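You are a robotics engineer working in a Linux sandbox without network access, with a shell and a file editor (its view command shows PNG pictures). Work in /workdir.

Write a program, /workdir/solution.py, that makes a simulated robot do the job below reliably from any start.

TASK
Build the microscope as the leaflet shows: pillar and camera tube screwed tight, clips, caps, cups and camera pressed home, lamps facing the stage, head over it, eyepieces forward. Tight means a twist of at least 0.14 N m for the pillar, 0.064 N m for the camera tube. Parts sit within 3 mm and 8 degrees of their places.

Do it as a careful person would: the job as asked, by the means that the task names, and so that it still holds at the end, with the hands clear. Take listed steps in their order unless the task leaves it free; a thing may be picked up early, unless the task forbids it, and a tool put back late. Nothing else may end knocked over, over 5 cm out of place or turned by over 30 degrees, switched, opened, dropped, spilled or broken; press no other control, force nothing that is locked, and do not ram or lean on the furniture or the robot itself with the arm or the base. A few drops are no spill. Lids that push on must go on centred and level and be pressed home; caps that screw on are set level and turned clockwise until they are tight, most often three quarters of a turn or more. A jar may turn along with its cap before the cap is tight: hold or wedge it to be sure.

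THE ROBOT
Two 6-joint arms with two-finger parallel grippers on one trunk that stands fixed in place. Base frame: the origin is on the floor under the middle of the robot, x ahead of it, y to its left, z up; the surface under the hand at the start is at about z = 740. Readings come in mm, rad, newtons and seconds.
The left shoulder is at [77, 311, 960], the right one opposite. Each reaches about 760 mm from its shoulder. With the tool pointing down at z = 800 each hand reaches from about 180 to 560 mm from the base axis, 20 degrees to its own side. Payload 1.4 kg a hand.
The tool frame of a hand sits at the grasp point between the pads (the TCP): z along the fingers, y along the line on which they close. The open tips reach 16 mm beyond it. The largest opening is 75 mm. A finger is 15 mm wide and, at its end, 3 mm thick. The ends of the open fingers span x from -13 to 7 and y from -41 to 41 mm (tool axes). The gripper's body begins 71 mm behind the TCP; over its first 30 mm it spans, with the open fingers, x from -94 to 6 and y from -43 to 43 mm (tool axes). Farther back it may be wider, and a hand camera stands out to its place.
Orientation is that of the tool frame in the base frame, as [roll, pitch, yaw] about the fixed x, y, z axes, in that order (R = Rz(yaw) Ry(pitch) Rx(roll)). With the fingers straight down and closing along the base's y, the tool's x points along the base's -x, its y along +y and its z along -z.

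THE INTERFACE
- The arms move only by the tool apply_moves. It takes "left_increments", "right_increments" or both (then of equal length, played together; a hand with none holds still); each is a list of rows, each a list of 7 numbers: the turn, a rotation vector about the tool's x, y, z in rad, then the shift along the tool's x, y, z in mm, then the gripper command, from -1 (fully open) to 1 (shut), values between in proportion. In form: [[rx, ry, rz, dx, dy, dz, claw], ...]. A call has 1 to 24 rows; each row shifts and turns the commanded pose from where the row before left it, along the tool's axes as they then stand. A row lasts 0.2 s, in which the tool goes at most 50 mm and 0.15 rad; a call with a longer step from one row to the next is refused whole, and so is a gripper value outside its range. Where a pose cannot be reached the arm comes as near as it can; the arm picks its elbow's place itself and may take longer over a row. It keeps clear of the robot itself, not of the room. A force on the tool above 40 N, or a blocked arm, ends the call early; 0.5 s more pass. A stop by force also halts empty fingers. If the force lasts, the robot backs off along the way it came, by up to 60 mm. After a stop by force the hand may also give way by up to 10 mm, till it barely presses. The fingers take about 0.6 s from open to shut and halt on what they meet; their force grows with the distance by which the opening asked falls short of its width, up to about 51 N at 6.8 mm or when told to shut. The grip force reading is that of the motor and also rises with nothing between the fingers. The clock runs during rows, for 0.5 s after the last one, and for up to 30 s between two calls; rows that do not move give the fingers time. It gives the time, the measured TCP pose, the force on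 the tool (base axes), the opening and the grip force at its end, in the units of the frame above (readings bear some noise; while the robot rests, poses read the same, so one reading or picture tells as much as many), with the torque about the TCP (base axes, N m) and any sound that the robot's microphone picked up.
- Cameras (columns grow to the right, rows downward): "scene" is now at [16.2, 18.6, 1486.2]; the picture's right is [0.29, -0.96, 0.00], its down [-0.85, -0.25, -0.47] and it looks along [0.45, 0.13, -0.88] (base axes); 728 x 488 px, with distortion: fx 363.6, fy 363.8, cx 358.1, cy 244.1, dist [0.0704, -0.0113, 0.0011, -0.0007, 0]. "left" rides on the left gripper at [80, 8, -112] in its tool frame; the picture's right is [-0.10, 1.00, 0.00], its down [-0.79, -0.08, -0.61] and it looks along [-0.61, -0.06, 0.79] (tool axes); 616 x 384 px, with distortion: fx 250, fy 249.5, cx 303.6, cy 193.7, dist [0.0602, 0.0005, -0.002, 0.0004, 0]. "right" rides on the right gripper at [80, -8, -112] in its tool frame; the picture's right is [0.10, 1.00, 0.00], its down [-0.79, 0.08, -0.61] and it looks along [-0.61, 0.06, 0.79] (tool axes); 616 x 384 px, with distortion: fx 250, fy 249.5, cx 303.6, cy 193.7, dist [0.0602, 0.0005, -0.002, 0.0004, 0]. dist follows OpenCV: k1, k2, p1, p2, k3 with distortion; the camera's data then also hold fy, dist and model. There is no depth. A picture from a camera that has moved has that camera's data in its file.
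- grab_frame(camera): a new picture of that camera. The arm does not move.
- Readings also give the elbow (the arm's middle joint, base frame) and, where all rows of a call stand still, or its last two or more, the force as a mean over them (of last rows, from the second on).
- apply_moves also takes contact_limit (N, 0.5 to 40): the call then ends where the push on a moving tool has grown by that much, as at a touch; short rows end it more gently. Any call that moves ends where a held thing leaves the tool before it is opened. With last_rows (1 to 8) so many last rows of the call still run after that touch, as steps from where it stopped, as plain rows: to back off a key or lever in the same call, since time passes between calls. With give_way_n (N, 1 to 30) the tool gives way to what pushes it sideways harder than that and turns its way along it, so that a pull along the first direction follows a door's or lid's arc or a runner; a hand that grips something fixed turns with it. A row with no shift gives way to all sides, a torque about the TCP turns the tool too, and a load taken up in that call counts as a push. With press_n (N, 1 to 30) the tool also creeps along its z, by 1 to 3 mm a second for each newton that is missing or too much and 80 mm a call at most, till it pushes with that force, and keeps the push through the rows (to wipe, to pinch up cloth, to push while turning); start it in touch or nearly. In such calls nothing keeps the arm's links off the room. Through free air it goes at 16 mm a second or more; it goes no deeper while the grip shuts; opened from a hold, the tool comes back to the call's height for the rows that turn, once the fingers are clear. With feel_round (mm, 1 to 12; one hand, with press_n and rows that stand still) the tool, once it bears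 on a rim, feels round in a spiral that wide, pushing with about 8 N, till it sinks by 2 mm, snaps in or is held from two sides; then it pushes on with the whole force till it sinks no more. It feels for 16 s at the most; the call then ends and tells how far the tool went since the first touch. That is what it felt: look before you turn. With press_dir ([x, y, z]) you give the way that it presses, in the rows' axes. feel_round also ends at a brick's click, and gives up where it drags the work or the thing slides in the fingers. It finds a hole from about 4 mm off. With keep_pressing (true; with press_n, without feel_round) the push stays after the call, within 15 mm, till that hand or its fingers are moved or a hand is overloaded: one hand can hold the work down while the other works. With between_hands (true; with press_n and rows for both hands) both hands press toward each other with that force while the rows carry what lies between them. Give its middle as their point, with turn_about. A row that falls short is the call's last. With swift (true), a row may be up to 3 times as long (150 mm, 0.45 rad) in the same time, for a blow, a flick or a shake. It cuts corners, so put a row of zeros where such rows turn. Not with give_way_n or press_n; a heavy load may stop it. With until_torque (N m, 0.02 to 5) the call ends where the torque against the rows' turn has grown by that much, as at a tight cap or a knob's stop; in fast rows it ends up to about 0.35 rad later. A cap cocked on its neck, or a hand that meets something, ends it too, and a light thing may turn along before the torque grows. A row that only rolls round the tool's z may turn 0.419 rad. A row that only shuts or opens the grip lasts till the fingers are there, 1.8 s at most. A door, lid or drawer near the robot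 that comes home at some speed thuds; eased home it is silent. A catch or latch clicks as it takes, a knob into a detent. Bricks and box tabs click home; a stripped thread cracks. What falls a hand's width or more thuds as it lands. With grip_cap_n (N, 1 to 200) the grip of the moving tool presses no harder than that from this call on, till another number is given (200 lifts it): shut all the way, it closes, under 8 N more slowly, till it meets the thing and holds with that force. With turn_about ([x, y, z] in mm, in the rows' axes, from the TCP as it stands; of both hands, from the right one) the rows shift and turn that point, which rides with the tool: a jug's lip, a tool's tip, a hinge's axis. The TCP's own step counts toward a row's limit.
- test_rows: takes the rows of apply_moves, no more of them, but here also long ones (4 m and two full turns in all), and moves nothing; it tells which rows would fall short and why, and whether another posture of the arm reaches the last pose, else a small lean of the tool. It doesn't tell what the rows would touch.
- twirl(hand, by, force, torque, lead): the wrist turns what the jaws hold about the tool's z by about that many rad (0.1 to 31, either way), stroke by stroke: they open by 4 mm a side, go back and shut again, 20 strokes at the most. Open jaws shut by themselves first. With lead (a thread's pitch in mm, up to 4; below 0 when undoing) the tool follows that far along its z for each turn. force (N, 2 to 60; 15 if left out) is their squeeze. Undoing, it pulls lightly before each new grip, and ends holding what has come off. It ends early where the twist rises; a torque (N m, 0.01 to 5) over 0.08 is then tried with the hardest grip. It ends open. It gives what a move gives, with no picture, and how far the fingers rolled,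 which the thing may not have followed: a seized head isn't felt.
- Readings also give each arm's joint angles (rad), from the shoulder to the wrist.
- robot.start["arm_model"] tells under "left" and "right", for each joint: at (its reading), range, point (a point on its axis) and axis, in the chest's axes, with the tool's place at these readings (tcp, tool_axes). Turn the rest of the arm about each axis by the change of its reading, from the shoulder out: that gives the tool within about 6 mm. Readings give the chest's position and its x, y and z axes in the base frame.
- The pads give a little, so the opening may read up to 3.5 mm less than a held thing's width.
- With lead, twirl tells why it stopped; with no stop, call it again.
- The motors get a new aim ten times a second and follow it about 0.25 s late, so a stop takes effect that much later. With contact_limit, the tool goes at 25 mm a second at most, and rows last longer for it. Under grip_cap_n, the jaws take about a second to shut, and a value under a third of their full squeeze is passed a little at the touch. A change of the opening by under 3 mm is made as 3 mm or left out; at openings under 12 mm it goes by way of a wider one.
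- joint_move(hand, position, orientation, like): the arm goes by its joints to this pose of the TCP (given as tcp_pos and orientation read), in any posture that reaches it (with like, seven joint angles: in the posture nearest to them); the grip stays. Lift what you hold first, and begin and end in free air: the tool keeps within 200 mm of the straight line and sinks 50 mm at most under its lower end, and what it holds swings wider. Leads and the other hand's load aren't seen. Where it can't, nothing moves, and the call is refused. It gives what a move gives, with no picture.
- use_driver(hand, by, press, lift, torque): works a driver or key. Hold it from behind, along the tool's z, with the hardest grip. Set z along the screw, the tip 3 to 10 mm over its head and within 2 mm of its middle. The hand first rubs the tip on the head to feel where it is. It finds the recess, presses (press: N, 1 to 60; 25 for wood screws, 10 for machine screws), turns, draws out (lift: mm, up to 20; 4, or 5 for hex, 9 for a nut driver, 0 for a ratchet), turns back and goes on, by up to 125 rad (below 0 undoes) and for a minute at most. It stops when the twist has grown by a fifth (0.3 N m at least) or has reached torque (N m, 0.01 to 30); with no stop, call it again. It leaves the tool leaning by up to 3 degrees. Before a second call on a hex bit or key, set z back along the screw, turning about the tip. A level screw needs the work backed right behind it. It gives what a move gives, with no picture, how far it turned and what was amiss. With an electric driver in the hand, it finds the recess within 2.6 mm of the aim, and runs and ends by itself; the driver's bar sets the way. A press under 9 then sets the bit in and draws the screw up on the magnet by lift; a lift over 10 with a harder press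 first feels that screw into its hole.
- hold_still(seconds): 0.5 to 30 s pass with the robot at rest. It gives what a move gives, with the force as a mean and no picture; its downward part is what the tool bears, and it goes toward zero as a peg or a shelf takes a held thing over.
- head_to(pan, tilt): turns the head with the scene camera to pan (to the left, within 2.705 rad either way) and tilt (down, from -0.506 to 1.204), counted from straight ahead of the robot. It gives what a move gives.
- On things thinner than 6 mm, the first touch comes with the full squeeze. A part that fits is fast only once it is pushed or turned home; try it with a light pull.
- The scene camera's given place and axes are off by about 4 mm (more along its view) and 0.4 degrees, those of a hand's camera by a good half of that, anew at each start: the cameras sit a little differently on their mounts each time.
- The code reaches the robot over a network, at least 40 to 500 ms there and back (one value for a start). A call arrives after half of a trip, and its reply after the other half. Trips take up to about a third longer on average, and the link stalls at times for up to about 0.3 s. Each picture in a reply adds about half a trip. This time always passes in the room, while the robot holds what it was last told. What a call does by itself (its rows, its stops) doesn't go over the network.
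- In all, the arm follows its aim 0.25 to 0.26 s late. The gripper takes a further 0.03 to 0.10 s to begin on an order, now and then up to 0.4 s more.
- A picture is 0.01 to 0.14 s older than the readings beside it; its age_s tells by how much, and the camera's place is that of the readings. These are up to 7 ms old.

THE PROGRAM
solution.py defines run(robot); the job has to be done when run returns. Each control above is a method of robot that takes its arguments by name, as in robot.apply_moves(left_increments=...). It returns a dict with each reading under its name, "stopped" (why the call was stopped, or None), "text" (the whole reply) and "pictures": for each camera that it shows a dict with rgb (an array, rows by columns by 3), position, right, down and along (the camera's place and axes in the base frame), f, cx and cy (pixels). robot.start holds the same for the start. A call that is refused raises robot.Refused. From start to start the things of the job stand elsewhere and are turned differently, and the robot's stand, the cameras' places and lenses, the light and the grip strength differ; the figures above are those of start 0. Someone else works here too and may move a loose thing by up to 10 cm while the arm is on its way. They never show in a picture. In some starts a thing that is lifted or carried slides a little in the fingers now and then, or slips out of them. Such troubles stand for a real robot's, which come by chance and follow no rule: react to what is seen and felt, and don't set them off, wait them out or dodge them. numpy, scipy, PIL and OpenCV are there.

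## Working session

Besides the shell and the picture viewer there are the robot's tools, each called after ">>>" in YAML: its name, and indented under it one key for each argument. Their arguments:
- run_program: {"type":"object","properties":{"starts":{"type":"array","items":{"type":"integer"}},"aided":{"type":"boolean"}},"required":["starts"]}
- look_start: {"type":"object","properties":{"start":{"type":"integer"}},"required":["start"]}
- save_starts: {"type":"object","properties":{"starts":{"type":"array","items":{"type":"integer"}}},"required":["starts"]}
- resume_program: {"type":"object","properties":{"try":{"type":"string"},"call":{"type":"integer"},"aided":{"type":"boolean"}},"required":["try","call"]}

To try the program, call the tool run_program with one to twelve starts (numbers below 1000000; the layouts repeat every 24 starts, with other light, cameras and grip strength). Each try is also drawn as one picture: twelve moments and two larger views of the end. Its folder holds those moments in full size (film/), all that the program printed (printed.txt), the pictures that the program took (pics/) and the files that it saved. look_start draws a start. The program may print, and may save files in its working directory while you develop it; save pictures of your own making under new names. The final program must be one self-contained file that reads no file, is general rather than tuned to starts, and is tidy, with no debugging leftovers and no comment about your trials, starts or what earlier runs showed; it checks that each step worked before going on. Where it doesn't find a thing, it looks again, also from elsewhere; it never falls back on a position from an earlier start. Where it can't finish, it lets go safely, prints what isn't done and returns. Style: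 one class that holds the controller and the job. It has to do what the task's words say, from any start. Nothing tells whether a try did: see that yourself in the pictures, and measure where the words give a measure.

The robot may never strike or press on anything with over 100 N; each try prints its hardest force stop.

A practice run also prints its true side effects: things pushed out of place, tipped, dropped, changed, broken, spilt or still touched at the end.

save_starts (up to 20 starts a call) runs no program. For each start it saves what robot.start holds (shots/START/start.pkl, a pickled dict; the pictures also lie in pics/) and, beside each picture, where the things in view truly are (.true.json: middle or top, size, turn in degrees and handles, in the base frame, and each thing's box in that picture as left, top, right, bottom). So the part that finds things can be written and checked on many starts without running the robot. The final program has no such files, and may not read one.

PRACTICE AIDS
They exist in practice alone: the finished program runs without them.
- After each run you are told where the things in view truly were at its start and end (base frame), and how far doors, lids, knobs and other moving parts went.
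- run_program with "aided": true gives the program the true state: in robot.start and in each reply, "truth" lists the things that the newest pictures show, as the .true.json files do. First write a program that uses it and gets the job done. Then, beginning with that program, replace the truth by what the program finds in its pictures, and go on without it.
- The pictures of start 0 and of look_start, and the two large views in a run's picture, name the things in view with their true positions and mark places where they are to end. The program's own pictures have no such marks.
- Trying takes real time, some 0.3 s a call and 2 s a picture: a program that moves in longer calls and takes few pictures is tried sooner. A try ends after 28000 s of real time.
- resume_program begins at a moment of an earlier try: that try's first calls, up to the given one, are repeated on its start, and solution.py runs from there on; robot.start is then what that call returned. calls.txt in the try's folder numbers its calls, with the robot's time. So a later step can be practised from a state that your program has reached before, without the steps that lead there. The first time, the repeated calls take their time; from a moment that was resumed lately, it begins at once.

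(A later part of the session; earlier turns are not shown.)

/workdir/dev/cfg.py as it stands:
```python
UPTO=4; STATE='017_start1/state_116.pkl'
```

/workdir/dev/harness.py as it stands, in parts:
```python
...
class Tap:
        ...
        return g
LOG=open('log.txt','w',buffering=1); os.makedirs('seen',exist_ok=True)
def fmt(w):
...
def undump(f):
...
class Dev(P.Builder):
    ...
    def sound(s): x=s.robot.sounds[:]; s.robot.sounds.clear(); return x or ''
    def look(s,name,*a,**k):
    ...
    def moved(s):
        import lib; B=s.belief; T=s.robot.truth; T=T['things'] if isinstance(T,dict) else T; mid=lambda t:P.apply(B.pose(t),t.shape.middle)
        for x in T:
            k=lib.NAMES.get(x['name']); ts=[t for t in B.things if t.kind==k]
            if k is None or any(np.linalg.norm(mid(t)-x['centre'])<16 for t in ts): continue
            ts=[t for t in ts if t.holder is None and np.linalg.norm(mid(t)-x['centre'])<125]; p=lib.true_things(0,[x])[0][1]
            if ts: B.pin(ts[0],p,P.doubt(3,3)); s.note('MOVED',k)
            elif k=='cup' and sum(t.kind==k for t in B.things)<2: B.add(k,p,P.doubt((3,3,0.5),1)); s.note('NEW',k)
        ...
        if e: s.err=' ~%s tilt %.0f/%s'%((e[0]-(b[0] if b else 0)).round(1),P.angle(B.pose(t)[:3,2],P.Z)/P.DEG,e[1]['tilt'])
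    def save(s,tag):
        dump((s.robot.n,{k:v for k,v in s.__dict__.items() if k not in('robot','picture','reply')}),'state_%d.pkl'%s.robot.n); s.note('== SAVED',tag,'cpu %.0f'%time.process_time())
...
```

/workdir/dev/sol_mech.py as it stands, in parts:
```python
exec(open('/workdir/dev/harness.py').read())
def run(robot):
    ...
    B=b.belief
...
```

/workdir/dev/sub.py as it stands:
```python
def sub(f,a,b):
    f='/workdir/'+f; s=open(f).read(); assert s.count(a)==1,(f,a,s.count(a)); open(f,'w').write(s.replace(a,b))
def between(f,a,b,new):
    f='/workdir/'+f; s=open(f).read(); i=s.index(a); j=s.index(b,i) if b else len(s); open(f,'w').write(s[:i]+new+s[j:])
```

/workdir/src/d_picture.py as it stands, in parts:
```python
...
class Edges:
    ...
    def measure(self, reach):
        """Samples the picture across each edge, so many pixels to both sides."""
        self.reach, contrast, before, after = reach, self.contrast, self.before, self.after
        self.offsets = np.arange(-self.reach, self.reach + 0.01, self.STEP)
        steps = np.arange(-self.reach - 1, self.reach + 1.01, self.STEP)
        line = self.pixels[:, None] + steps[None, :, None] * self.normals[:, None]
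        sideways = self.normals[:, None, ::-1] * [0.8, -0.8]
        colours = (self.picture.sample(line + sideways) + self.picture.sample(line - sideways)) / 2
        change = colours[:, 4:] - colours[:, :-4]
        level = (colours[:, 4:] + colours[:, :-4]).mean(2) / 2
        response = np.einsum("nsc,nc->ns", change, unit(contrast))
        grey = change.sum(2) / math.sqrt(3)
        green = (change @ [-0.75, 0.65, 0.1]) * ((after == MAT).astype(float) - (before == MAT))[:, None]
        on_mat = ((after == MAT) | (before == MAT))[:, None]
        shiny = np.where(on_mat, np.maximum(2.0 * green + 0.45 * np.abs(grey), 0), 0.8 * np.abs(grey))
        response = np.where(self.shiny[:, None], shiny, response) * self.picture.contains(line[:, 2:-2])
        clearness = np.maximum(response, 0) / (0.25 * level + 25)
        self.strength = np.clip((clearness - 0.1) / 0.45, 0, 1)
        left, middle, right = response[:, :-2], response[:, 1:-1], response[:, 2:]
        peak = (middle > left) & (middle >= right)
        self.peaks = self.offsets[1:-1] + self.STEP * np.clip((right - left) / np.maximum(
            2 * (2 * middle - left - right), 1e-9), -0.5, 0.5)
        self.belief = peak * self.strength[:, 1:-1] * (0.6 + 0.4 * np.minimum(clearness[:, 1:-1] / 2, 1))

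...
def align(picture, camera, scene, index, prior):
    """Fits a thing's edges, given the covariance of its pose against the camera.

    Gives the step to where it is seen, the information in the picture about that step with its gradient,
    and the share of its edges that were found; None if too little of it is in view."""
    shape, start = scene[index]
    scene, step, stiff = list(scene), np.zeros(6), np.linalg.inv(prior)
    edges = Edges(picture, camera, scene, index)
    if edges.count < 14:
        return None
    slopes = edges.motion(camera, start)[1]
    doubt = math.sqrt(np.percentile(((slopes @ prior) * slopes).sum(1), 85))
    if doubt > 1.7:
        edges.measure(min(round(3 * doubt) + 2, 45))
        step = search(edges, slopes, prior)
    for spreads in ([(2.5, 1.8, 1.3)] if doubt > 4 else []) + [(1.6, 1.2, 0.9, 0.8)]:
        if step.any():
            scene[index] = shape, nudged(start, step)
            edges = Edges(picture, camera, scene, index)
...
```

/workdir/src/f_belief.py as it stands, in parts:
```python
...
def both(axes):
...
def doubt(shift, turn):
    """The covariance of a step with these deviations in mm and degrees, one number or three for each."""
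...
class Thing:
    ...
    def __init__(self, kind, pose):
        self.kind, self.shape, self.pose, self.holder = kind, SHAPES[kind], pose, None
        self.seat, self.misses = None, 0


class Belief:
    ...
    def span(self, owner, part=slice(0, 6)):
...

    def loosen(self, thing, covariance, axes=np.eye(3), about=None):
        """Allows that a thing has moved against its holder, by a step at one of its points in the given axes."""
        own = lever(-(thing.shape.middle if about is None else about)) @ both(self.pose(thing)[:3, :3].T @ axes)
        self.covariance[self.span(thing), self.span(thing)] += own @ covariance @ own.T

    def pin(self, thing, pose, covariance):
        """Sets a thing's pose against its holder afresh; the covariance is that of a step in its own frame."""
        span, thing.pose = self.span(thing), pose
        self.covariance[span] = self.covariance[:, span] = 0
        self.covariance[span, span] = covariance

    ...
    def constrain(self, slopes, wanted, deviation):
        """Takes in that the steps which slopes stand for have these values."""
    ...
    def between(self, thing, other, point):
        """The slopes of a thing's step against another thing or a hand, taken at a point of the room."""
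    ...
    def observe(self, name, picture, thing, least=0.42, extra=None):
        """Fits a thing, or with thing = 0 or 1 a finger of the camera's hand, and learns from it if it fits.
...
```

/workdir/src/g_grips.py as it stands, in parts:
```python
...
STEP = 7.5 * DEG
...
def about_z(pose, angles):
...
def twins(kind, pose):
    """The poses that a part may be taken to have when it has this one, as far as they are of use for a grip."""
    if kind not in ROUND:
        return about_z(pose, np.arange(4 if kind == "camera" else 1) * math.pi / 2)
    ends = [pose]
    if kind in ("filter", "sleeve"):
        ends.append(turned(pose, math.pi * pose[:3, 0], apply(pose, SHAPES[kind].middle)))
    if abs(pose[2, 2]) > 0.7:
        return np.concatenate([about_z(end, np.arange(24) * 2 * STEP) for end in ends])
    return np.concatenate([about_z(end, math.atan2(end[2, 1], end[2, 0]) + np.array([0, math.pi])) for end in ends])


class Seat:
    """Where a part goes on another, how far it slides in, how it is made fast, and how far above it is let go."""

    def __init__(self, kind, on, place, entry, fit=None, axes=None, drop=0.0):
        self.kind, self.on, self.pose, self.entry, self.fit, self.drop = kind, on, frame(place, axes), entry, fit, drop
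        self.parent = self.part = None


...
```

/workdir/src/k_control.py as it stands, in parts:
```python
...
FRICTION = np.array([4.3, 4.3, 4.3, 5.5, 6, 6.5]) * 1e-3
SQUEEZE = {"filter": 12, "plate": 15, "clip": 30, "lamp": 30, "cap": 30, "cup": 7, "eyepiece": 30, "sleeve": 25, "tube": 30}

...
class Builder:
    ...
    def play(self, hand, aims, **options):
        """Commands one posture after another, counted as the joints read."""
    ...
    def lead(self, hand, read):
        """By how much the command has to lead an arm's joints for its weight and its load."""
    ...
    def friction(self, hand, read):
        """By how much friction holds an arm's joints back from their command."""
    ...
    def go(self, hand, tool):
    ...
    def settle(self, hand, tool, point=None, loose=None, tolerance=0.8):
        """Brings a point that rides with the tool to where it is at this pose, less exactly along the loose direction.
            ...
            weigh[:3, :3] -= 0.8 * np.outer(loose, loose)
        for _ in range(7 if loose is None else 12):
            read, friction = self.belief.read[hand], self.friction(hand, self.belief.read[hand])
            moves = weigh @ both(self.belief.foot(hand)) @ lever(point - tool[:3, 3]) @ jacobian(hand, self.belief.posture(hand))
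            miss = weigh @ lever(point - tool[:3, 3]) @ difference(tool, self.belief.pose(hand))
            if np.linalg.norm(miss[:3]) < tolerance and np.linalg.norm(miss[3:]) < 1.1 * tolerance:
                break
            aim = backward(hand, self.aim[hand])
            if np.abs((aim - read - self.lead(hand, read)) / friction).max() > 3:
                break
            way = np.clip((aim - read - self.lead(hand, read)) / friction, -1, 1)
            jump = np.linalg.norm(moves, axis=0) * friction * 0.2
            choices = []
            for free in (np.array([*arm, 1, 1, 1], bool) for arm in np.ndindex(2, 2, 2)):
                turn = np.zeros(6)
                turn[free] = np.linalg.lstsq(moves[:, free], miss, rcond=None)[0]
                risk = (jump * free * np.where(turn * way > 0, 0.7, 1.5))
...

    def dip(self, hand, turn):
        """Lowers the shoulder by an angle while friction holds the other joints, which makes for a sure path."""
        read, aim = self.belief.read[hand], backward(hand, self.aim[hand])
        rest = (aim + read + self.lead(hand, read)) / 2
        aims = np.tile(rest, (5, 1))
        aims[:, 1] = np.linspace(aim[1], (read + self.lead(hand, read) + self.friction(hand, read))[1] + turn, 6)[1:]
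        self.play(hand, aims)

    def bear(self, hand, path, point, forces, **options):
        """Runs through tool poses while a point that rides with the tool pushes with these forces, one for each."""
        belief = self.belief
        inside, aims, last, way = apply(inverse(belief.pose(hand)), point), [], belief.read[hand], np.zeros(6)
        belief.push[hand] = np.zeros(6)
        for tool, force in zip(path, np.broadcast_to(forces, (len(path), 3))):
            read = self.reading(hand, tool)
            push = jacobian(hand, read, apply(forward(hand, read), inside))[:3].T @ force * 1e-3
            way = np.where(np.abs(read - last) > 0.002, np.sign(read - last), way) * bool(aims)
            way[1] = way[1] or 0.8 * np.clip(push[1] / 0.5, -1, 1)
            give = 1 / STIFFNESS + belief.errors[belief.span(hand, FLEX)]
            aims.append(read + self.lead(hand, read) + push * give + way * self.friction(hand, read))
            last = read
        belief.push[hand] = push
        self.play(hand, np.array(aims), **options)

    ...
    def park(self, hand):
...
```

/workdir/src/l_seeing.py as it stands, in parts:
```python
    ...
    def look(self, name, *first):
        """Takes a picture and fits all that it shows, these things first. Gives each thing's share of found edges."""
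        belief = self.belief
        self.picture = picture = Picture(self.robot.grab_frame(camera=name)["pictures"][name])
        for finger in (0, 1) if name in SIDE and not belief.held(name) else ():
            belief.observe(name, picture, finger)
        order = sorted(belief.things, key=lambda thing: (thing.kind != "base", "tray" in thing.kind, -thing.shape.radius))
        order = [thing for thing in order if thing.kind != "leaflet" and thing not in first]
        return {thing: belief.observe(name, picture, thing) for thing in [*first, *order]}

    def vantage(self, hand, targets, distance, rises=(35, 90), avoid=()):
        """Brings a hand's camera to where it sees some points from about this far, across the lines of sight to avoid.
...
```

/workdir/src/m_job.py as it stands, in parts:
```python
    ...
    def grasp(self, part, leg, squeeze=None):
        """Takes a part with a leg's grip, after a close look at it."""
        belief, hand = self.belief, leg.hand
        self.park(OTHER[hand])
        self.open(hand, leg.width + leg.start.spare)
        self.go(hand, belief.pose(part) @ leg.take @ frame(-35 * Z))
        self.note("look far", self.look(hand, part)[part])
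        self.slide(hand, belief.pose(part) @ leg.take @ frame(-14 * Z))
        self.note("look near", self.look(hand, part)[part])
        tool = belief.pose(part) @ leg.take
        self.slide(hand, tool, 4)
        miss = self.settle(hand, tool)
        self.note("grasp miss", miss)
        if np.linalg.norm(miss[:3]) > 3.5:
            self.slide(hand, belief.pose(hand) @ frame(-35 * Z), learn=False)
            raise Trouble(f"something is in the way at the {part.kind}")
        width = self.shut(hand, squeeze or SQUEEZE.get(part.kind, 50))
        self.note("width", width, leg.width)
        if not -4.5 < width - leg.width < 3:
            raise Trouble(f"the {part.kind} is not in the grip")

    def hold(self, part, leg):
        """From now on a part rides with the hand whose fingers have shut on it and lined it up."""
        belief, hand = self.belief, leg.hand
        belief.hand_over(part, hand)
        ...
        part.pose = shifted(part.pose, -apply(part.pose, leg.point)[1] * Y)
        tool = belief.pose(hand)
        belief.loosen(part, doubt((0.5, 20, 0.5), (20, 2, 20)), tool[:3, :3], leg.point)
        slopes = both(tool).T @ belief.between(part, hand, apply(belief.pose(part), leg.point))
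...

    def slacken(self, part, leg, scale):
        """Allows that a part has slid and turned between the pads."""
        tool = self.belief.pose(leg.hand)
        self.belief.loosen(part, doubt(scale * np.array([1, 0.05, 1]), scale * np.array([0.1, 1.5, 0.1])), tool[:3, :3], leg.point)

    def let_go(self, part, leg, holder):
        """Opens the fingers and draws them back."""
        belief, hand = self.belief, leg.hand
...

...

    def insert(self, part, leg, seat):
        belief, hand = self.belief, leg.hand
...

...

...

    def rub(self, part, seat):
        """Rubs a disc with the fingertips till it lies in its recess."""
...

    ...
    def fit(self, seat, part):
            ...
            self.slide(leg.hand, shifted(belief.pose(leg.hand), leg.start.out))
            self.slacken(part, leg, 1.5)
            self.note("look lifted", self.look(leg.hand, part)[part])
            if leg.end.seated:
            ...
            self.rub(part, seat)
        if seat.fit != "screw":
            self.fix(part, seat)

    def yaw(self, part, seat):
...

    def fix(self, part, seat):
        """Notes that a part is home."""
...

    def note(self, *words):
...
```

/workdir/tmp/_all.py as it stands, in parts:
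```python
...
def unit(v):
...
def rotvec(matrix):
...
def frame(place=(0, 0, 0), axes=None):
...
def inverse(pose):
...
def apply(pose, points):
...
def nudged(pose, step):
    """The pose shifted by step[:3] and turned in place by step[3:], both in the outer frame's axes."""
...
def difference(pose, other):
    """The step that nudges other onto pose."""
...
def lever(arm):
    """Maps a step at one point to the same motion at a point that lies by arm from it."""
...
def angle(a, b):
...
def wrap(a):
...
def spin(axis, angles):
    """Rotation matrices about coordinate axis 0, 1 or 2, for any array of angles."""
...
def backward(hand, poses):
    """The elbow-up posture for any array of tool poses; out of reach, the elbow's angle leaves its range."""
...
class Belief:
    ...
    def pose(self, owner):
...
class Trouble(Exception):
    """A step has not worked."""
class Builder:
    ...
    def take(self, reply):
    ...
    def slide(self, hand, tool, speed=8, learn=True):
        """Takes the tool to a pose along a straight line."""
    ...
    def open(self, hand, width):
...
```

>>> resume_program:
  try: "017_start1"
  call: 116
  aided: true

```text
start 1: the program ran to its end; ended at 313 s after 44 calls; force stops 0; side effects: ms clip0 is still touched; picture: runs/018_start1/film.png
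truly, at the start (base frame, mm): microscope base middle [477.0, 32.0, 760.0], turned -85.0 degrees; blue filter middle [314.0, 437.0, 755.0], turned -90.0 degrees; stage plate middle [314.0, 357.0, 756.0], turned -90.0 degrees; spot lamp middle [406.0, 304.0, 749.0], turned -136.0 degrees; spot lamp middle [217.0, 173.0, 748.0], turned -2.0 degrees; spacer sleeve middle [581.0, 160.0, 775.0], turned 168.0 degrees; focus arm middle [528.0, 301.0, 763.0], turned -126.0 degrees; microscope head middle [501.0, -168.0, 811.0], turned -90.0 degrees; eyepiece middle [292.0, -184.0, 763.0], turned 124.0 degrees; eyepiece middle [290.0, 53.0, 763.0], turned -174.0 degrees; stage clip middle [501.0, 416.0, 745.0], turned -33.0 degrees; stage clip middle [365.0, 263.0, 750.0], turned -153.0 degrees; pillar middle [519.0, -268.0, 824.0], turned -90.0 degrees; pillar cap middle [379.0, -164.0, 748.0], turned -174.0 degrees; camera tube middle [307.0, -98.0, 755.0], turned 133.0 degrees; microscope camera middle [370.0, -222.0, 758.0], turned 128.0 degrees
truly, at the end (base frame, mm): microscope base middle [477.0, 32.0, 760.0], turned -85.0 degrees; stage plate middle [448.0, 30.0, 761.0], turned -72.0 degrees; spot lamp middle [406.0, 304.0, 749.0], turned -136.0 degrees; spot lamp middle [217.0, 173.0, 748.0], turned -2.0 degrees; spacer sleeve middle [581.0, 160.0, 775.0], turned 168.0 degrees; focus arm middle [463.0, 341.0, 763.0], turned -126.0 degrees; microscope head middle [501.0, -168.0, 811.0], turned -90.0 degrees; eyepiece middle [292.0, -184.0, 763.0], turned 124.0 degrees; eyepiece middle [290.0, 53.0, 763.0], turned -174.0 degrees; stage clip middle [506.0, 56.0, 797.0], turned 82.0 degrees; stage clip middle [365.0, 263.0, 750.0], turned -153.0 degrees; pillar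 middle [519.0, -268.0, 824.0], turned -90.0 degrees; pillar cap middle [379.0, -164.0, 748.0], turned -174.0 degrees; camera tube middle [307.0, -98.0, 755.0], turned 133.0 degrees; microscope camera middle [370.0, -222.0, 758.0], turned 128.0 degrees; eye cup middle [224.0, -151.0, 747.0], turned 59.0 degrees
```

```bash
cd /workdir && ls -d runs/* | tail -1; cat $(ls -d runs/* | tail -1)/log.txt | cut -c1-170
```

```text
runs/018_start1
116 plan clip 7.02 ((left 44.99))
119 MOVED arm
119 look far 0.47 ~[-0.7  1.6 -0.9] tilt 90/90
121 look near 0.67 ~[-0.5  1.8 -1.1] tilt 90/90
127 grasp miss [-2.3 -1.1 -1.8|0.3 0.2 -0.3]
128 width 9.90 11.00
130 look lifted 0.70 ~[-0.7  2.3  0.2] tilt 96/66
133 watch ((0.70 0.84)) [1.3 3.8 15.7|9.2 -2.0 0.2] sd [0.37 0.71 1.64] ~[-0.4 -0.8 -2.2] tilt 9/30
137 watch ((0.45 0.81) (0.63 0.83)) [1.4 4.3 18.2|12.6 -2.4 0.4] sd [0.31 0.44 0.42] ~[-0.3 -0.7  0.3] tilt 13/30
140 watch ((0.39 0.81) (0.68 0.80)) [4.1 1.1 26.1|0.9 0.3 0.2] sd [0.29 0.51 0.57] ~[-0.2 -1.1 -0.3] tilt 1/43
140 in hand [5.6 -0.3 -3.2|-0.1 20.9 -1.4]
140 settled [-2.5 -1.3 -14.6|-0.9 -0.3 -0.2]
142 watch ((0.44 0.81) (0.67 0.81)) [4.2 1.8 26.2|3.3 -0.2 0.2] sd [0.24 0.38 0.34] ~[-0.2 -0.8 -0.1] tilt 3/43
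142 settled [-2.6 -2.1 -14.7|-3.3 0.2 -0.2]
144 watch ((0.45 0.81) (0.66 0.81)) [4.3 2.1 26.1|4.5 -0.6 0.3] sd [0.22 0.35 0.31] ~[-0.2 -0.7 -0.1] tilt 5/43
145 entered 8.00 [5.3 2.3 28.8|2.5 0.1 0.7]
146 force 3 [2.9 2.1 31.4|1.6 -0.4 0.0] [-2.6 -1.2  9.8] 
147 force 3 [2.7 2.1 31.5|1.6 -0.3 0.0] [-1.1  1.2  7.1] 
149 watch ((0.42 0.81) (0.64 0.80)) [3.9 3.2 30.5|2.0 -0.5 0.0] sd [0.23 0.45 0.48] ~[-0.6 -1.3 -0.7] tilt 2/45
150 stir 0.90 [1.14 0.11 0.56] [2.  1.3 7.2]
151 stir 1.15 [0.75 1.02 0.75] [1.2 0.5 7.3]
152 stir 1.40 [0.72 0.85 0.88] [3.1 1.8 6.1]
153 stir 1.65 [0.15 0.9  1.  ] [4.7 0.9 5.5]
154 stir 1.90 [0.5  0.78 1.14] [2.5 0.4 7.7]
155 stir 2.15 [-0.36  0.86  1.11] [1.7 0.3 6.5]
156 stir 2.40 [1.61 1.85 1.84] [6.6 1.8 6.1]
157 stir 2.65 [-0.16  2.84  1.79] [-2.4 -1.7  6.7]
158 stir 2.90 [1.56 2.98 1.98] [5.1 0.5 7.4]
160 watch ((0.33 0.80) (0.70 0.80)) [4.1 5.4 32.5|1.7 -0.2 0.3] sd [0.22 0.5  0.57] ~[-0.3  1.1  0.3] tilt 2/46
Traceback (most recent call last):
  File "solution.py", line 14, in run
    try: b.fit(seat,[t for t in B.things if t.kind==seat.kind and not t.seat][0]); break
         ~~~~~^^^^^^^^^^^^^^^^^^^^^^^^^^^^^^^^^^^^^^^^^^^^^^^^^^^^^^^^^^^^^^^^^^^
  File "/workdir/runs/018_start1/prog.py", line 1717, in fit
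    self.insert(part, leg, seat)
    ~~~~~~~~~~~^^^^^^^^^^^^^^^^^
  File "/workdir/runs/018_start1/prog.py", line 1649, in insert
    raise Trouble("not in")
prog.Trouble: not in
```

```bash
cd /workdir/dev && python - <<'E'
from sub import *
sub('dev/harness.py',"s.note('MOVED',k)","s.note('MOVED',k); s.stale=True")
sub('dev/harness.py',"    err=''\n","    err=''; stale=False\n")
sub('src/m_job.py','''        tool = belief.pose(part) @ leg.take
''','''        if self.stale:
            self.stale = False
            self.slide(hand, belief.pose(hand) @ frame(-35 * Z))
            raise Trouble("something has moved")
        tool = belief.pose(part) @ leg.take
''')
sub('src/m_job.py','np.array([0.1, 1.5, 0.1])','np.array([0.1, 5 if part.kind in ("clip", "lamp") else 2, 0.1])')
sub('src/m_job.py','''        if seat.fit != "screw":
            self.fix(part, seat)
''','''        self.fix(part, seat)
''')
E
echo "UPTO=5" > cfg.py
```

```text
(no output)
```

>>> run_program:
  starts: [0]
  aided: true

```text
start 0: the program ran to its end; ended at 446 s after 228 calls; force stops 0; side effects: ms clip0 is still touched; picture: runs/019_start0/film.png
truly, at the start (base frame, mm): microscope base middle [455.0, 130.0, 760.0], turned -91.0 degrees; blue filter middle [314.0, 537.0, 755.0], turned -90.0 degrees; stage plate middle [314.0, 457.0, 756.0], turned -90.0 degrees; spot lamp middle [461.0, 598.0, 748.0], turned 132.0 degrees; spot lamp middle [235.0, 143.0, 748.0], turned -15.0 degrees; spacer sleeve middle [605.0, 297.0, 775.0], turned -25.0 degrees; focus arm middle [490.0, 438.0, 763.0], turned -2.0 degrees; microscope head middle [485.0, -49.0, 809.0], turned 69.0 degrees; eyepiece middle [302.0, 34.0, 763.0], turned 71.0 degrees; eyepiece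 middle [384.0, -10.0, 763.0], turned -113.0 degrees; stage clip middle [406.0, 409.0, 745.0], turned 124.0 degrees; stage clip middle [226.0, 595.0, 745.0], turned 94.0 degrees; pillar middle [528.0, -152.0, 824.0], turned -92.0 degrees; pillar cap middle [332.0, -241.0, 748.0], turned 20.0 degrees; camera tube middle [488.0, -306.0, 755.0], turned -148.0 degrees; microscope camera middle [364.0, -180.0, 758.0], turned 8.0 degrees
truly, at the end (base frame, mm): microscope base middle [455.0, 130.0, 760.0], turned -91.0 degrees; stage plate middle [426.0, 131.0, 761.0], turned 130.0 degrees; spot lamp middle [235.0, 143.0, 748.0], turned -15.0 degrees; spacer sleeve middle [605.0, 297.0, 775.0], turned -25.0 degrees; focus arm middle [490.0, 438.0, 763.0], turned -2.0 degrees; microscope head middle [485.0, -49.0, 809.0], turned 69.0 degrees; eyepiece middle [302.0, 34.0, 763.0], turned 71.0 degrees; eyepiece middle [384.0, -10.0, 763.0], turned -113.0 degrees; stage clip middle [468.0, 171.0, 773.0], turned -175.0 degrees; stage clip middle [226.0, 595.0, 745.0], turned 94.0 degrees; pillar middle [528.0, -152.0, 824.0], turned -92.0 degrees; pillar cap middle [332.0, -241.0, 748.0], turned 20.0 degrees; microscope camera middle [364.0, -180.0, 758.0], turned 8.0 degrees; eye cup middle [426.0, -227.0, 747.0], turned 99.0 degrees; eye cup middle [274.0, -254.0, 747.0], turned 151.0 degrees; grey parts board middle [520.0, -81.0, 761.0], turned -92.0 degrees
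```

```bash
cd /workdir && ls -d runs/* | tail -1; cat $(ls -d runs/* | tail -1)/log.txt | cut -c1-150 | grep -v "look far\|look near\|width"
```

```text
runs/019_start0
28 == SAVED survey cpu 3
28 plan filter 1.58 ((left 37.50))
39 grasp miss [-0.9 0.0 0.1|-0.5 -0.1 -0.3]
42 look lifted 0.82 ~[-1.1  1.8  0.2] tilt 1/2
45 watch ((0.79 0.77)) [7.5 -1.6 21.1|-1.2 -2.4 0.4] sd [1.13 1.29 0.74] ~[ 1.4 -2.2 -1.1] tilt 3/2
49 watch ((0.74 0.74) (0.79 0.76)) [5.7 -0.2 21.5|-0.8 -2.2 0.4] sd [0.32 0.48 0.3 ] ~[ 0.7 -0.9 -0.8] tilt 2/2
52 watch ((0.65 0.74) (0.78 0.79)) [-2.0 -0.9 10.1|0.9 0.8 -0.4] sd [0.28 0.33 0.27] ~[ 0.1 -0.6 -1.1] tilt 1/1
52 in hand [1.2 -0.1 0.2|1.5 -0.6 -0.5]
64 settled [-0.7 -0.0 -0.7|-0.3 0.1 -0.0]
66 watch ((0.60 0.73) (0.75 0.78)) [2.4 -0.5 8.8|0.4 -0.0 0.1] sd [0.27 0.33 0.27] ~[ 0.4 -1.1 -0.5] tilt 0/1
67 entered 4.30 [-0.0 0.3 4.6|0.6 0.7 0.1]
70 look after None [-0.31 -0.08  6.74] 0.90 yaw -149.88 ~[-1.1 -0.3  6.2] tilt 1/0
77 rub [-0.21 -1.15  2.48] 7.50
78 stir 0.75 [-0.24  0.89 -0.59] [-0.1 -0.3  4.1]
79 stir 1.00 [ 0.14  1.57 -0.59] [-1.3  0.7  4. ]
80 stir 1.25 [ 0.59  1.54 -0.57] [-0.3 -0.3  3.7]
81 stir 1.50 [ 0.66  1.79 -0.92] [-1.1 -0.6  4.5]
82 stir 1.75 [ 0.7   1.02 -0.86] [ 2.2 -1.5  4.1]
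83 stir 2.00 [ 0.63  1.27 -0.86] [ 0.9 -1.5  3.7]
84 stir 2.25 [ 0.59  0.96 -0.89] [ 1.3 -2.6  4.8]
85 stir 2.50 [ 0.61  0.81 -0.91] [ 3.2 -2.4  4.2]
86 stir 2.75 [ 0.26  1.09 -0.9 ] [ 0.6 -1.1  4. ]
87 stir 3.00 [ 0.76  0.7  -0.95] [ 1.5 -2.8  3.7]
88 stir 3.25 [ 0.63  1.46 -0.92] [ 3.  -2.7  4.9]
89 stir 3.50 [ 1.18  2.96 -1.25] [ 2.1 -3.2  4.1]
89 rubbed [0.97 1.82 1.22]
92 look rubbed 0.85 [-1.27 -0.79  4.04] 4.05 ~[-1.7  0.6  3.5] tilt 4/0
92 == SAVED filter cpu 6
92 plan plate 1.58 ((left 37.51))
106 grasp miss [-6.3 -1.0 -1.8|-0.3 0.8 0.1]
107 TROUBLE something is in the way at the plate
107 plan plate 1.57 ((left 37.50))
114 grasp miss [-0.1 0.6 -0.0|0.2 0.4 0.1]
117 look lifted 0.85 ~[-0.9  2.9  0. ] tilt 1/2
120 watch ((0.85 0.79)) [3.8 1.0 14.0|0.5 -0.6 0.5] sd [0.89 0.97 0.54] ~[ 0.7 -2.7 -0.8] tilt 1/1
124 watch ((0.85 0.79) (0.84 0.79)) [2.4 2.3 14.6|0.3 -0.9 0.3] sd [0.37 0.42 0.27] ~[-0.6 -0.3 -0.2] tilt 1/1
127 watch ((0.67 0.76) (0.73 0.78)) [4.0 -1.9 9.8|-0.5 -0.8 -0.0] sd [0.31 0.41 0.25] ~[-0.  -0.5 -1. ] tilt 1/1
127 in hand [1.5 -0.2 -2.7|1.2 2.1 0.3]
128 settled [-0.0 0.2 -0.4|0.2 0.1 -0.0]
130 watch ((0.57 0.74) (0.65 0.78)) [1.5 -0.7 4.2|-0.5 -0.4 0.0] sd [0.29 0.34 0.25] ~[-0.5 -0.3 -0.6] tilt 1/0
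131 entered 0.80 [1.3 -1.3 3.3|-0.4 -0.1 -0.1]
134 look after 0.87 [ 0.65 -1.1   2.04] 2.81 yaw -134.52 ~[-1.1 -1.3  1.5] tilt 3/0
141 rub [-1.64 -0.12  2.31] 7.50
142 stir 0.75 [0.96 0.46 0.61] [-0.6 -0.4  1.5]
143 stir 1.00 [0.49 0.18 0.24] [ 0.1 -0.4  3.1]
144 stir 1.25 [0.67 0.32 0.22] [-0.1 -0.9  4. ]
145 stir 1.50 [ 0.47  0.56 -0.57] [-2.   0.4  2.2]
146 stir 1.75 [ 0.74  1.2  -0.36] [ 2.1 -3.2  3.4]
147 stir 2.00 [ 0.58  0.64 -0.41] [ 0.2 -1.4  4.6]
148 stir 2.25 [ 0.76  0.79 -0.43] [-1.1 -0.9  2.8]
149 stir 2.50 [ 1.56  0.42 -0.49] [ 1.3 -2.7  4.4]
150 stir 2.75 [ 1.36  0.39 -0.5 ] [ 1.7 -0.5  2.4]
151 stir 3.00 [ 2.41  1.7  -0.53] [ 0.4 -2.   4.2]
152 stir 3.25 [ 4.    4.19 -0.42] [ 2.8 -3.2  3. ]
152 rubbed [2.36 4.07 1.89]
155 look rubbed 0.86 [-0.05 -0.23  1.46] 3.83 ~[-1.2 -0.7  1. ] tilt 4/0
155 == SAVED plate cpu 8
155 plan clip 9.20 ((left 15.12) (left 59.99))
162 grasp miss [-0.3 -0.5 -0.0|0.4 -0.4 0.3]
165 look lifted 0.68 ~[ 0.1  2.5 -1.3] tilt 88/89
168 look held 0.64 ~[-2.  -2.8 -2. ] tilt 90/91
171 down [2.1 0.4 -1.4|0.3 -0.3 -0.0]
174 look left 0.56 ~[-1.   0.4 -0.3] tilt 90/90
174 plan clip 5.21 ((left 59.99))
183 grasp miss [-1.9 0.3 -1.6|0.7 0.9 0.2]
186 look lifted 0.71 ~[-1.3 -0.7  0.4] tilt 93/90
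189 watch ((0.65 0.83)) [0.3 3.0 19.7|-0.1 -0.1 0.6] sd [1.95 0.57 0.36] ~[-0.7 -0.2 -0.5] tilt 0/3
193 watch ((0.56 0.85) (0.66 0.82)) [0.3 3.9 19.9|0.9 -2.8 5.8] sd [0.6  0.3  0.32] ~[-2.8 -0.9  0.7] tilt 3/3
196 watch ((0.55 0.84) (0.73 0.80)) [0.2 1.8 14.9|-0.1 -0.1 2.5] sd [0.5  0.26 0.28] ~[-4.4 -0.5  0.7] tilt 0/1
196 in hand [0.9 -1.7 2.1|1.2 0.1 -7.6]
199 settled [0.3 -0.3 0.0|-0.1 -0.2 0.1]
201 watch ((0.60 0.84) (0.70 0.83)) [0.7 -0.8 11.8|-0.0 1.1 0.5] sd [0.46 0.23 0.27] ~[-5.  -1.   0.7] tilt 1/1
213 settled [0.7 -1.3 1.4|0.1 -0.2 0.0]
215 watch ((0.58 0.84) (0.72 0.82)) [0.5 -0.5 10.9|-0.2 -0.3 0.3] sd [0.45 0.22 0.27] ~[-5.4 -0.6  0.6] tilt 0/1
216 entered 8.00 [0.7 -1.0 8.8|-0.2 -0.4 0.3]
217 force 3 [1.0 -1.4 9.6|-0.3 -0.6 0.2] [0.2 0.  3.3] 
218 force 3 [0.4 -1.9 9.4|-0.3 -0.5 0.1] [ 0.5 -1.2  2.7] 
220 watch ((0.51 0.83) (0.66 0.81)) [0.0 -0.9 9.4|-0.3 -0.6 0.3] sd [0.45 0.21 0.27] ~[-6. -1.  1.] tilt 1/2
221 stir 0.90 [ 0.86 -0.17  0.45] [-1.5 -0.9  3.7]
222 stir 1.15 [1.1  0.41 0.41] [-1.6 -0.9  4. ]
223 stir 1.40 [1.06 0.48 0.41] [-0.1 -1.3  4.8]
224 stir 1.65 [1.07 0.41 0.44] [-0.8 -1.7  0.2]
225 stir 1.90 [0.68 1.35 0.15] [ 1.3 -2.5  3. ]
226 stir 2.15 [ 0.68  3.04 -0.08] [-1.8 -1.   2.4]
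228 watch ((0.57 0.84) (0.66 0.82)) [0.4 2.7 9.1|0.3 -0.1 0.4] sd [0.49 0.21 0.28] ~[-6.5 -0.5  0.9] tilt 0/1
Traceback (most recent call last):
  File "solution.py", line 14, in run
    try: b.fit(seat,[t for t in B.things if t.kind==seat.kind and not t.seat][0]); break
         ~~~~~^^^^^^^^^^^^^^^^^^^^^^^^^^^^^^^^^^^^^^^^^^^^^^^^^^^^^^^^^^^^^^^^^^^
  File "/workdir/runs/019_start0/prog.py", line 1721, in fit
    self.insert(part, leg, seat)
    ~~~~~~~~~~~^^^^^^^^^^^^^^^^^
  File "/workdir/runs/019_start0/prog.py", line 1653, in insert
    raise Trouble("not in")
prog.Trouble: not in
```

```bash
cd /workdir/dev && S=360 C=4 python show.py - 186:clip*.8 192:clip*.8 193:clip*.8  '214:clip*.8!' 214:clip*.8 215:clip*.8 92:filter 155:plate
```

```text
(no output)
```

View /workdir/tmp/m.png

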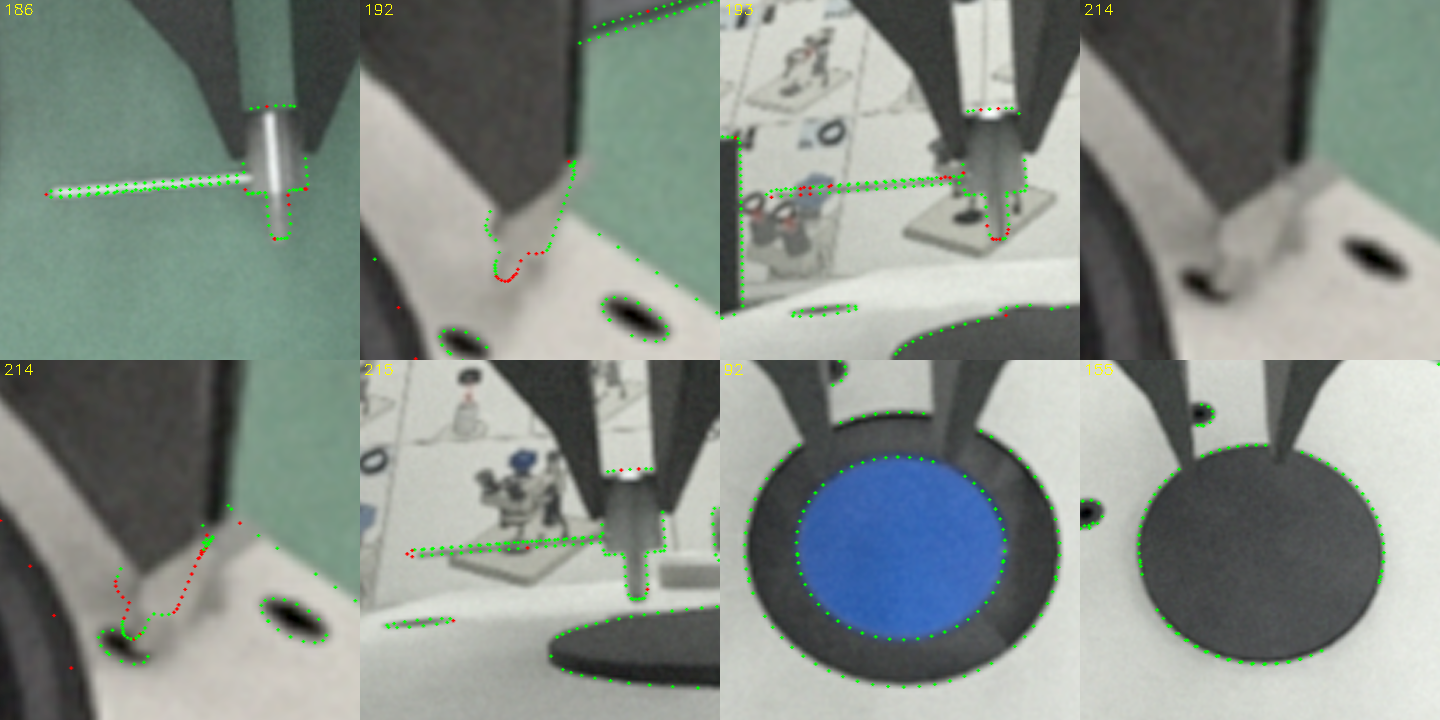

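```bash
cd /workdir && cat > solution.py <<'E'
exec(open('/workdir/dev/harness.py').read())
def run(robot):
    b=Dev(Tap(robot)); B=b.belief=undump('/workdir/runs/019_start0/seen/215.pkl')[-1]; b.take(robot.start); b.robot.n=216
    h='left'; T=B.pose(h); b.note(T[:3,3],T[2,:3])
    for k in range(2):
        r=b.robot.apply_moves(left_increments=[[0,0,0,0,0,0,1]]*4,press_n=9,feel_round=7,press_dir=(-T[2,:3]).tolist()); b.take(r)
        b.note([l for l in r['text'].split('\n') if not l.startswith(('left_','right_','chest','head'))],r['left_wrist_force']); b.note(P.difference(B.pose(h),T))
        b.look('right')
E
```

```text
(no output)
```

>>> resume_program:
  try: "019_start0"
  call: 216

```text
start 0: the program ran to its end; ended at 461 s after 4 calls; force stops 0; side effects: ms clip0 is still touched; picture: runs/020_start0/film.png
truly, at the start (base frame, mm): microscope base middle [455.0, 130.0, 760.0], turned -91.0 degrees; blue filter middle [314.0, 537.0, 755.0], turned -90.0 degrees; stage plate middle [314.0, 457.0, 756.0], turned -90.0 degrees; spot lamp middle [461.0, 598.0, 748.0], turned 132.0 degrees; spot lamp middle [235.0, 143.0, 748.0], turned -15.0 degrees; spacer sleeve middle [605.0, 297.0, 775.0], turned -25.0 degrees; focus arm middle [490.0, 438.0, 763.0], turned -2.0 degrees; microscope head middle [485.0, -49.0, 809.0], turned 69.0 degrees; eyepiece middle [302.0, 34.0, 763.0], turned 71.0 degrees; eyepiece middle [384.0, -10.0, 763.0], turned -113.0 degrees; stage clip middle [406.0, 409.0, 745.0], turned 124.0 degrees; stage clip middle [226.0, 595.0, 745.0], turned 94.0 degrees; pillar middle [528.0, -152.0, 824.0], turned -92.0 degrees; pillar cap middle [332.0, -241.0, 748.0], turned 20.0 degrees; camera tube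 middle [488.0, -306.0, 755.0], turned -148.0 degrees; microscope camera middle [364.0, -180.0, 758.0], turned 8.0 degrees
truly, at the end (base frame, mm): microscope base middle [455.0, 130.0, 760.0], turned -91.0 degrees; blue filter middle [426.0, 131.0, 757.0], turned 119.0 degrees; stage plate middle [426.0, 131.0, 761.0], turned 130.0 degrees; spot lamp middle [461.0, 598.0, 748.0], turned 132.0 degrees; spot lamp middle [235.0, 143.0, 748.0], turned -15.0 degrees; spacer sleeve middle [605.0, 297.0, 775.0], turned -25.0 degrees; focus arm middle [490.0, 438.0, 763.0], turned -2.0 degrees; microscope head middle [485.0, -49.0, 809.0], turned 69.0 degrees; eyepiece middle [302.0, 34.0, 763.0], turned 71.0 degrees; eyepiece middle [384.0, -10.0, 763.0], turned -113.0 degrees; stage clip middle [470.0, 149.0, 768.0], turned 174.0 degrees; stage clip middle [226.0, 595.0, 745.0], turned 94.0 degrees; pillar middle [528.0, -152.0, 824.0], turned -92.0 degrees; pillar cap middle [332.0, -241.0, 748.0], turned 20.0 degrees; microscope camera middle [364.0, -180.0, 758.0], turned 8.0 degrees; eye cup middle [426.0, -227.0, 747.0], turned 99.0 degrees
```

```bash
cd /workdir && cat $(ls -d runs/* | tail -1)/log.txt | cut -c1-700
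```

```text
216 [455.5 150.4 790.6] [-0.9 -0.  -0.5]
217 (clock: 443.7 left joints allow a turn about the tool's z of: [2.618, -1.571] the left tool went since the first touch: [-0.4, -12.9, -4.3]) (-6.10 -1.00 13.20)
217 [5.5 -10.5 -9.3|-7.0 -5.1 0.1]
219 (clock: 460.9 left joints allow a turn about the tool's z of: [2.618, -1.571] the left tool went since the first touch: [1.8, -1.9, -2.4]) (-3.10 0.80 9.50)
219 [6.6 -15.8 -11.3|-4.9 -3.8 -1.7]
```

```bash
cd /workdir/dev && python - <<'E'
from sub import *
sub('src/d_picture.py','''np.maximum(2.0 * green + 0.45 * np.abs(grey), 0), 0.8 * np.abs(grey))''','''np.maximum(2.0 * green + 0.45 * np.abs(grey), 0),
                         0.8 * np.where(((before == WHITE) | (after == WHITE))[:, None], response, np.abs(grey)))''')
sub('src/d_picture.py','''            if edges.count < 14:
                return None
        edges.measure(round''','''            if edges.count < 14:
                return step, np.zeros((6, 6)), np.zeros(6), 0.0
        edges.measure(round''')
between('src/g_grips.py','    ends = [pose]','class Seat','''    if abs(pose[2, 2]) > 0.7:
        return about_z(pose, np.arange(24) * 2 * STEP)
    return about_z(pose, math.atan2(pose[2, 1], pose[2, 0]) + np.array([0, math.pi]))


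''')
between('src/f_belief.py','    def loosen(','    def pin(','''    def loosen(self, thing, covariance, step=np.zeros(6)):
        """Allows that a thing has moved against its holder; counted as a step of its middle in the room's axes."""
        own = lever(-thing.shape.middle) @ both(self.pose(thing)).T
        self.covariance[self.span(thing), self.span(thing)] += own @ covariance @ own.T
        thing.pose = thing.pose @ nudged(np.eye(4), own @ step)

    def in_grip(self, part, shift, turn):
        """The covariance of a step of a held part's middle, for deviations at the pinched point in the tool's axes."""
        moves = lever(self.pose(part)[:3, :3] @ (part.shape.middle - part.pinched)) @ both(self.pose(part.holder))
        return moves @ doubt(shift, turn) @ moves.T

''')
sub('src/f_belief.py','self.seat, self.misses = None, 0','self.seat, self.pinched, self.misses = None, None, 0')
between('src/k_control.py','    def dip(','    def bear(','''    def dip(self, hand, point, axis, depth):
        """Moves a point that rides with the tool against an axis by the shoulder alone, which makes for a sure path.

        Friction holds the other joints. If the point meets something, it bears on it with a few newtons."""
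        read, aim = self.belief.read[hand], backward(hand, self.aim[hand])
        inside, rest, way = apply(inverse(self.belief.pose(hand)), point), read + self.lead(hand, read), np.sign(depth)
        end = rest[1] + way * self.friction(hand, read)[1] - depth / (self.fall(hand, point) @ axis)
        aims = np.tile((aim + rest) / 2, (4, 1))
        for extra in (0, 0.005, 0.010, 0.016):
            aims[:, 1] = np.linspace(backward(hand, self.aim[hand])[1], end + way * extra, 5)[1:]
            self.play(hand, aims)
            if way * ((point - apply(self.belief.pose(hand), inside)) @ axis - depth) > -0.6:
                break

''')
sub('src/k_control.py','/ friction).max() > 3:','/ friction).max() > 4:')
sub('src/k_control.py','"clip": 30, "lamp": 30, ','')
sub('src/l_seeing.py','''        return {thing: belief.observe(name, picture, thing) for thing in [*first, *order]}
''','''        for part in first:
            if part.holder in SIDE:
                self.check_grip(name, picture, part)
        return {thing: belief.observe(name, picture, thing) for thing in [*first, *order]}

    def check_grip(self, name, picture, part):
        """Follows a held part if the picture shows that it has slid or turned between the pads."""
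        belief = self.belief
        belief.loosen(part, belief.in_grip(part, (0.2, 0.05, 0.2), 0.25))
        still = belief.observe(name, picture, part, extra=np.zeros((6, 6)))
        for scale in (1, 3) if still else ():
            wide = belief.in_grip(part, (2 * scale, 0.2, 2 * scale), (0.5, 4 * scale + 4 * (part.shape.radius < 45), 0.5))
            share, step = belief.observe(name, picture, part, extra=wide)
            if share > max(still[0] + 0.05 + 0.025 * scale, 0.45):
                self.note("SLID", still[0], share, step)
                belief.loosen(part, wide / scale, step)
                break

''')
sub('src/l_seeing.py','extra=wide)\n            if share','extra=wide) or (0, None)\n            if share')
between('src/m_job.py','        tool = belief.pose(part) @ leg.take\n','        self.note("grasp miss"','''        tool = belief.pose(part) @ leg.take
        self.settle(hand, tool @ frame(-5 * Z), tolerance=2)
        miss = self.settle(hand, tool, tolerance=0.8 if part.shape.radius < 32 else 1.3)
''')
between('src/m_job.py','        tool = belief.pose(hand)\n        belief.loosen(part, doubt((0.5','    def let_go(','''        part.pinched = leg.point
        belief.loosen(part, belief.in_grip(part, (0.6, 20, 0.6), (20, 2, 20)))
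        slopes = both(belief.pose(hand)).T @ belief.between(part, hand, apply(belief.pose(part), leg.point))
        belief.constrain(slopes[[1, 3, 5]], np.zeros(3), np.array([0.3, 0.012, 0.012]))
        if part.kind in ("clip", "lamp"):
            spin_ = lever(belief.pose(part)[:3, :3] @ (part.shape.middle - leg.point))[:, 3:] @ belief.pose(part)[:3, 2]
            belief.loosen(part, np.outer(spin_, spin_) * (2 * DEG) ** 2)

''')
between('src/m_job.py','    def insert(','    def rub(','''    def home(self, seat):
        return self.belief.pose(seat.parent) @ seat.pose

    def tip(self, part):
        return apply(self.belief.pose(part), part.shape.low[2] * Z)

    def tool_for(self, part, seat, offset, yaw=None):
        """The tool's pose that puts a held part square to its seat, by this offset in the seat's axes from home."""
        yaw = self.yaw(part, seat, 1) if yaw is None else yaw
        return self.home(seat) @ frame(offset, spin(2, yaw)) @ inverse(part.pose)

    def watch(self, part, seat, eyes):
        shares = [self.look(eye, seat.parent, part) for eye in eyes]
        slopes = self.belief.between(part, seat.parent, self.tip(part))[:3]
        self.note("watch", [(s[part], s[seat.parent]) for s in shares], self.offset(part, seat), "sd", np.sqrt(np.diag(slopes @ self.belief.covariance @ slopes.T)))

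    def poise(self, part, seat, spot, yaw):
        """Holds a part where a dip of the shoulder takes it to this spot at its seat's mouth."""
        hand, home = part.holder, self.home(seat)
        fall = self.fall(hand, self.tip(part))
        offset = np.append(spot, seat.entry) + 3.2 * (fall @ home[:3, :3]) / (fall @ home[:3, 2])
        miss = self.settle(hand, self.tool_for(part, seat, offset, yaw), apply(home, offset + part.shape.low[2] * Z), unit(fall), 0.55)
        self.note("poised", spot, miss)

    def push(self, part, seat, forces):
        """Pushes a held part toward its seat with one force after another."""
        tool = self.tool_for(part, seat, self.offset(part, seat) * Z)
        self.bear(part.holder, [tool] * len(forces), self.tip(part), -np.outer(forces, self.home(seat)[:3, 2]))
        self.note("push", forces[-1], self.offset(part, seat), np.array(self.reply[part.holder + "_wrist_force"]))

    def insert(self, part, leg, seat):
        belief, hand, axis = self.belief, leg.hand, self.home(seat)[:3, 2]
        yaw = rotvec(inverse(self.home(seat)) @ leg.goal)[2]
        self.go(hand, self.tool_for(part, seat, (seat.entry + 14) * Z, yaw))
        eyes, mouth = [hand], apply(self.home(seat), (part.shape.low[2] + seat.entry) * Z)
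        self.watch(part, seat, eyes)
        sight = unit(mouth - apply(belief.pose(hand), [80, 0, -112]))
        targets = [mouth + up * axis + 6 * side for up in (1, 8, 16) for side in (X, Y, -X, -Y)]
        if self.vantage(OTHER[hand], targets, 170, (15, 50), [sight, axis]) is not None:
            eyes.insert(0, OTHER[hand])
        self.slide(hand, self.tool_for(part, seat, (seat.entry + 7) * Z, yaw), 4, False)
        self.watch(part, seat, eyes)
        self.note("in hand", difference(inverse(part.pose), leg.grip))
        for spot in PECKS:
            self.poise(part, seat, spot, yaw)
            self.dip(hand, self.tip(part), axis, self.offset(part, seat)[2] - max(seat.entry - 2.8, seat.drop, seat.entry - 1.2 - 9 * (not seat.drop)))
            self.note("dipped", seat.entry, self.offset(part, seat))
            if seat.drop:
                return eyes
            self.push(part, seat, [1, 2, 3, 3])
            if self.offset(part, seat)[2] < seat.entry - 1.6:
                break
            self.push(part, seat, [1, 0])
            self.dip(hand, self.tip(part), axis, -3)
        else:
            raise Trouble("not in")
        self.watch(part, seat, eyes)
        self.park(OTHER[hand])
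        if seat.entry > 12:
            path = [self.tool_for(part, seat, h * Z) for h in np.linspace(self.offset(part, seat)[2], 1, 2 + int(seat.entry / 5))]
            self.bear(hand, path, self.tip(part), -2 * axis)
            self.note("slid", self.offset(part, seat))
        before = 3
        for force in ((6, 9, 12, 15, 18, 21, 24, 27, 30) if seat.fit == "press" else (5, 5)):
            self.push(part, seat, np.linspace(before, force, 4)[1:])
            before = force
            if self.sound():
                break
        self.push(part, seat, np.linspace(before, 0, 5)[1:])
        self.watch(part, seat, [hand])
        return [hand]

''')
between('src/m_job.py','        self.insert(part, leg, seat)\n','    def fix(','''        eyes = self.insert(part, leg, seat)
        self.let_go(part, leg, seat.parent)
        belief.pin(part, about_z(seat.pose, self.yaw(part, seat, 1)), np.zeros((6, 6)))
        belief.loosen(part, doubt((1, 1, 2), (2, 2, 3)))
        self.watch(part, seat, eyes)
        self.note("tilt", angle(part.pose[:3, 2], seat.pose[:3, 2]) / DEG, "yaw", self.yaw(part, seat) / DEG)
        self.park(OTHER[leg.hand])
        if seat.drop and self.offset(part, seat)[2] > 1.0:
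            self.rub(part, seat)
        self.fix(part, seat)

    def yaw(self, part, seat, folds=None):
        """By how much a part is turned from the way it has to face in its seat."""
        axes, folds = (inverse(self.home(seat)) @ self.belief.pose(part))[:3, :3], folds or (4 if part.kind == "camera" else 1)
        return wrap(folds * math.atan2(axes[1, 0] - axes[0, 1], axes[0, 0] + axes[1, 1])) / folds

''')
sub('src/m_job.py','''            self.slacken(part, leg, 1.5)
''','')
sub('src/k_control.py','SQUEEZE =','''PECKS = [np.zeros(2)] + [r * np.array([math.cos(a), math.sin(a)]) for r, count in ((1.4, 6), (2.7, 11))
                         for a in np.arange(count) * 2 * math.pi / count * (1 + 4 * (count == 11))]
SQUEEZE =''')
sub('dev/harness.py','''    def save(''','''    def play(s,hand,aims,**k):
        try: super().play(hand,aims,**k)
        finally:
            r=s.belief.read[hand]; JL.write('%d %s lag %s fr %s tcp %s w %.1f\\n'%(s.robot.n,hand[0],((P.backward(hand,s.aim[hand])-r-s.lead(hand,r))*1e3).round(),(s.friction(hand,r)*1e3).round(),s.belief.pose(hand)[:3,3],s.belief.width[hand]))
    def save(''')
sub('dev/harness.py',"os.makedirs('seen'","JL=open('joints.txt','w',buffering=1); os.makedirs('seen'")
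E
cp sol_mech.py ../solution.py; echo "UPTO=5; STATE='019_start0/state_155.pkl'" > cfg.py
```

```text
(no output)
```

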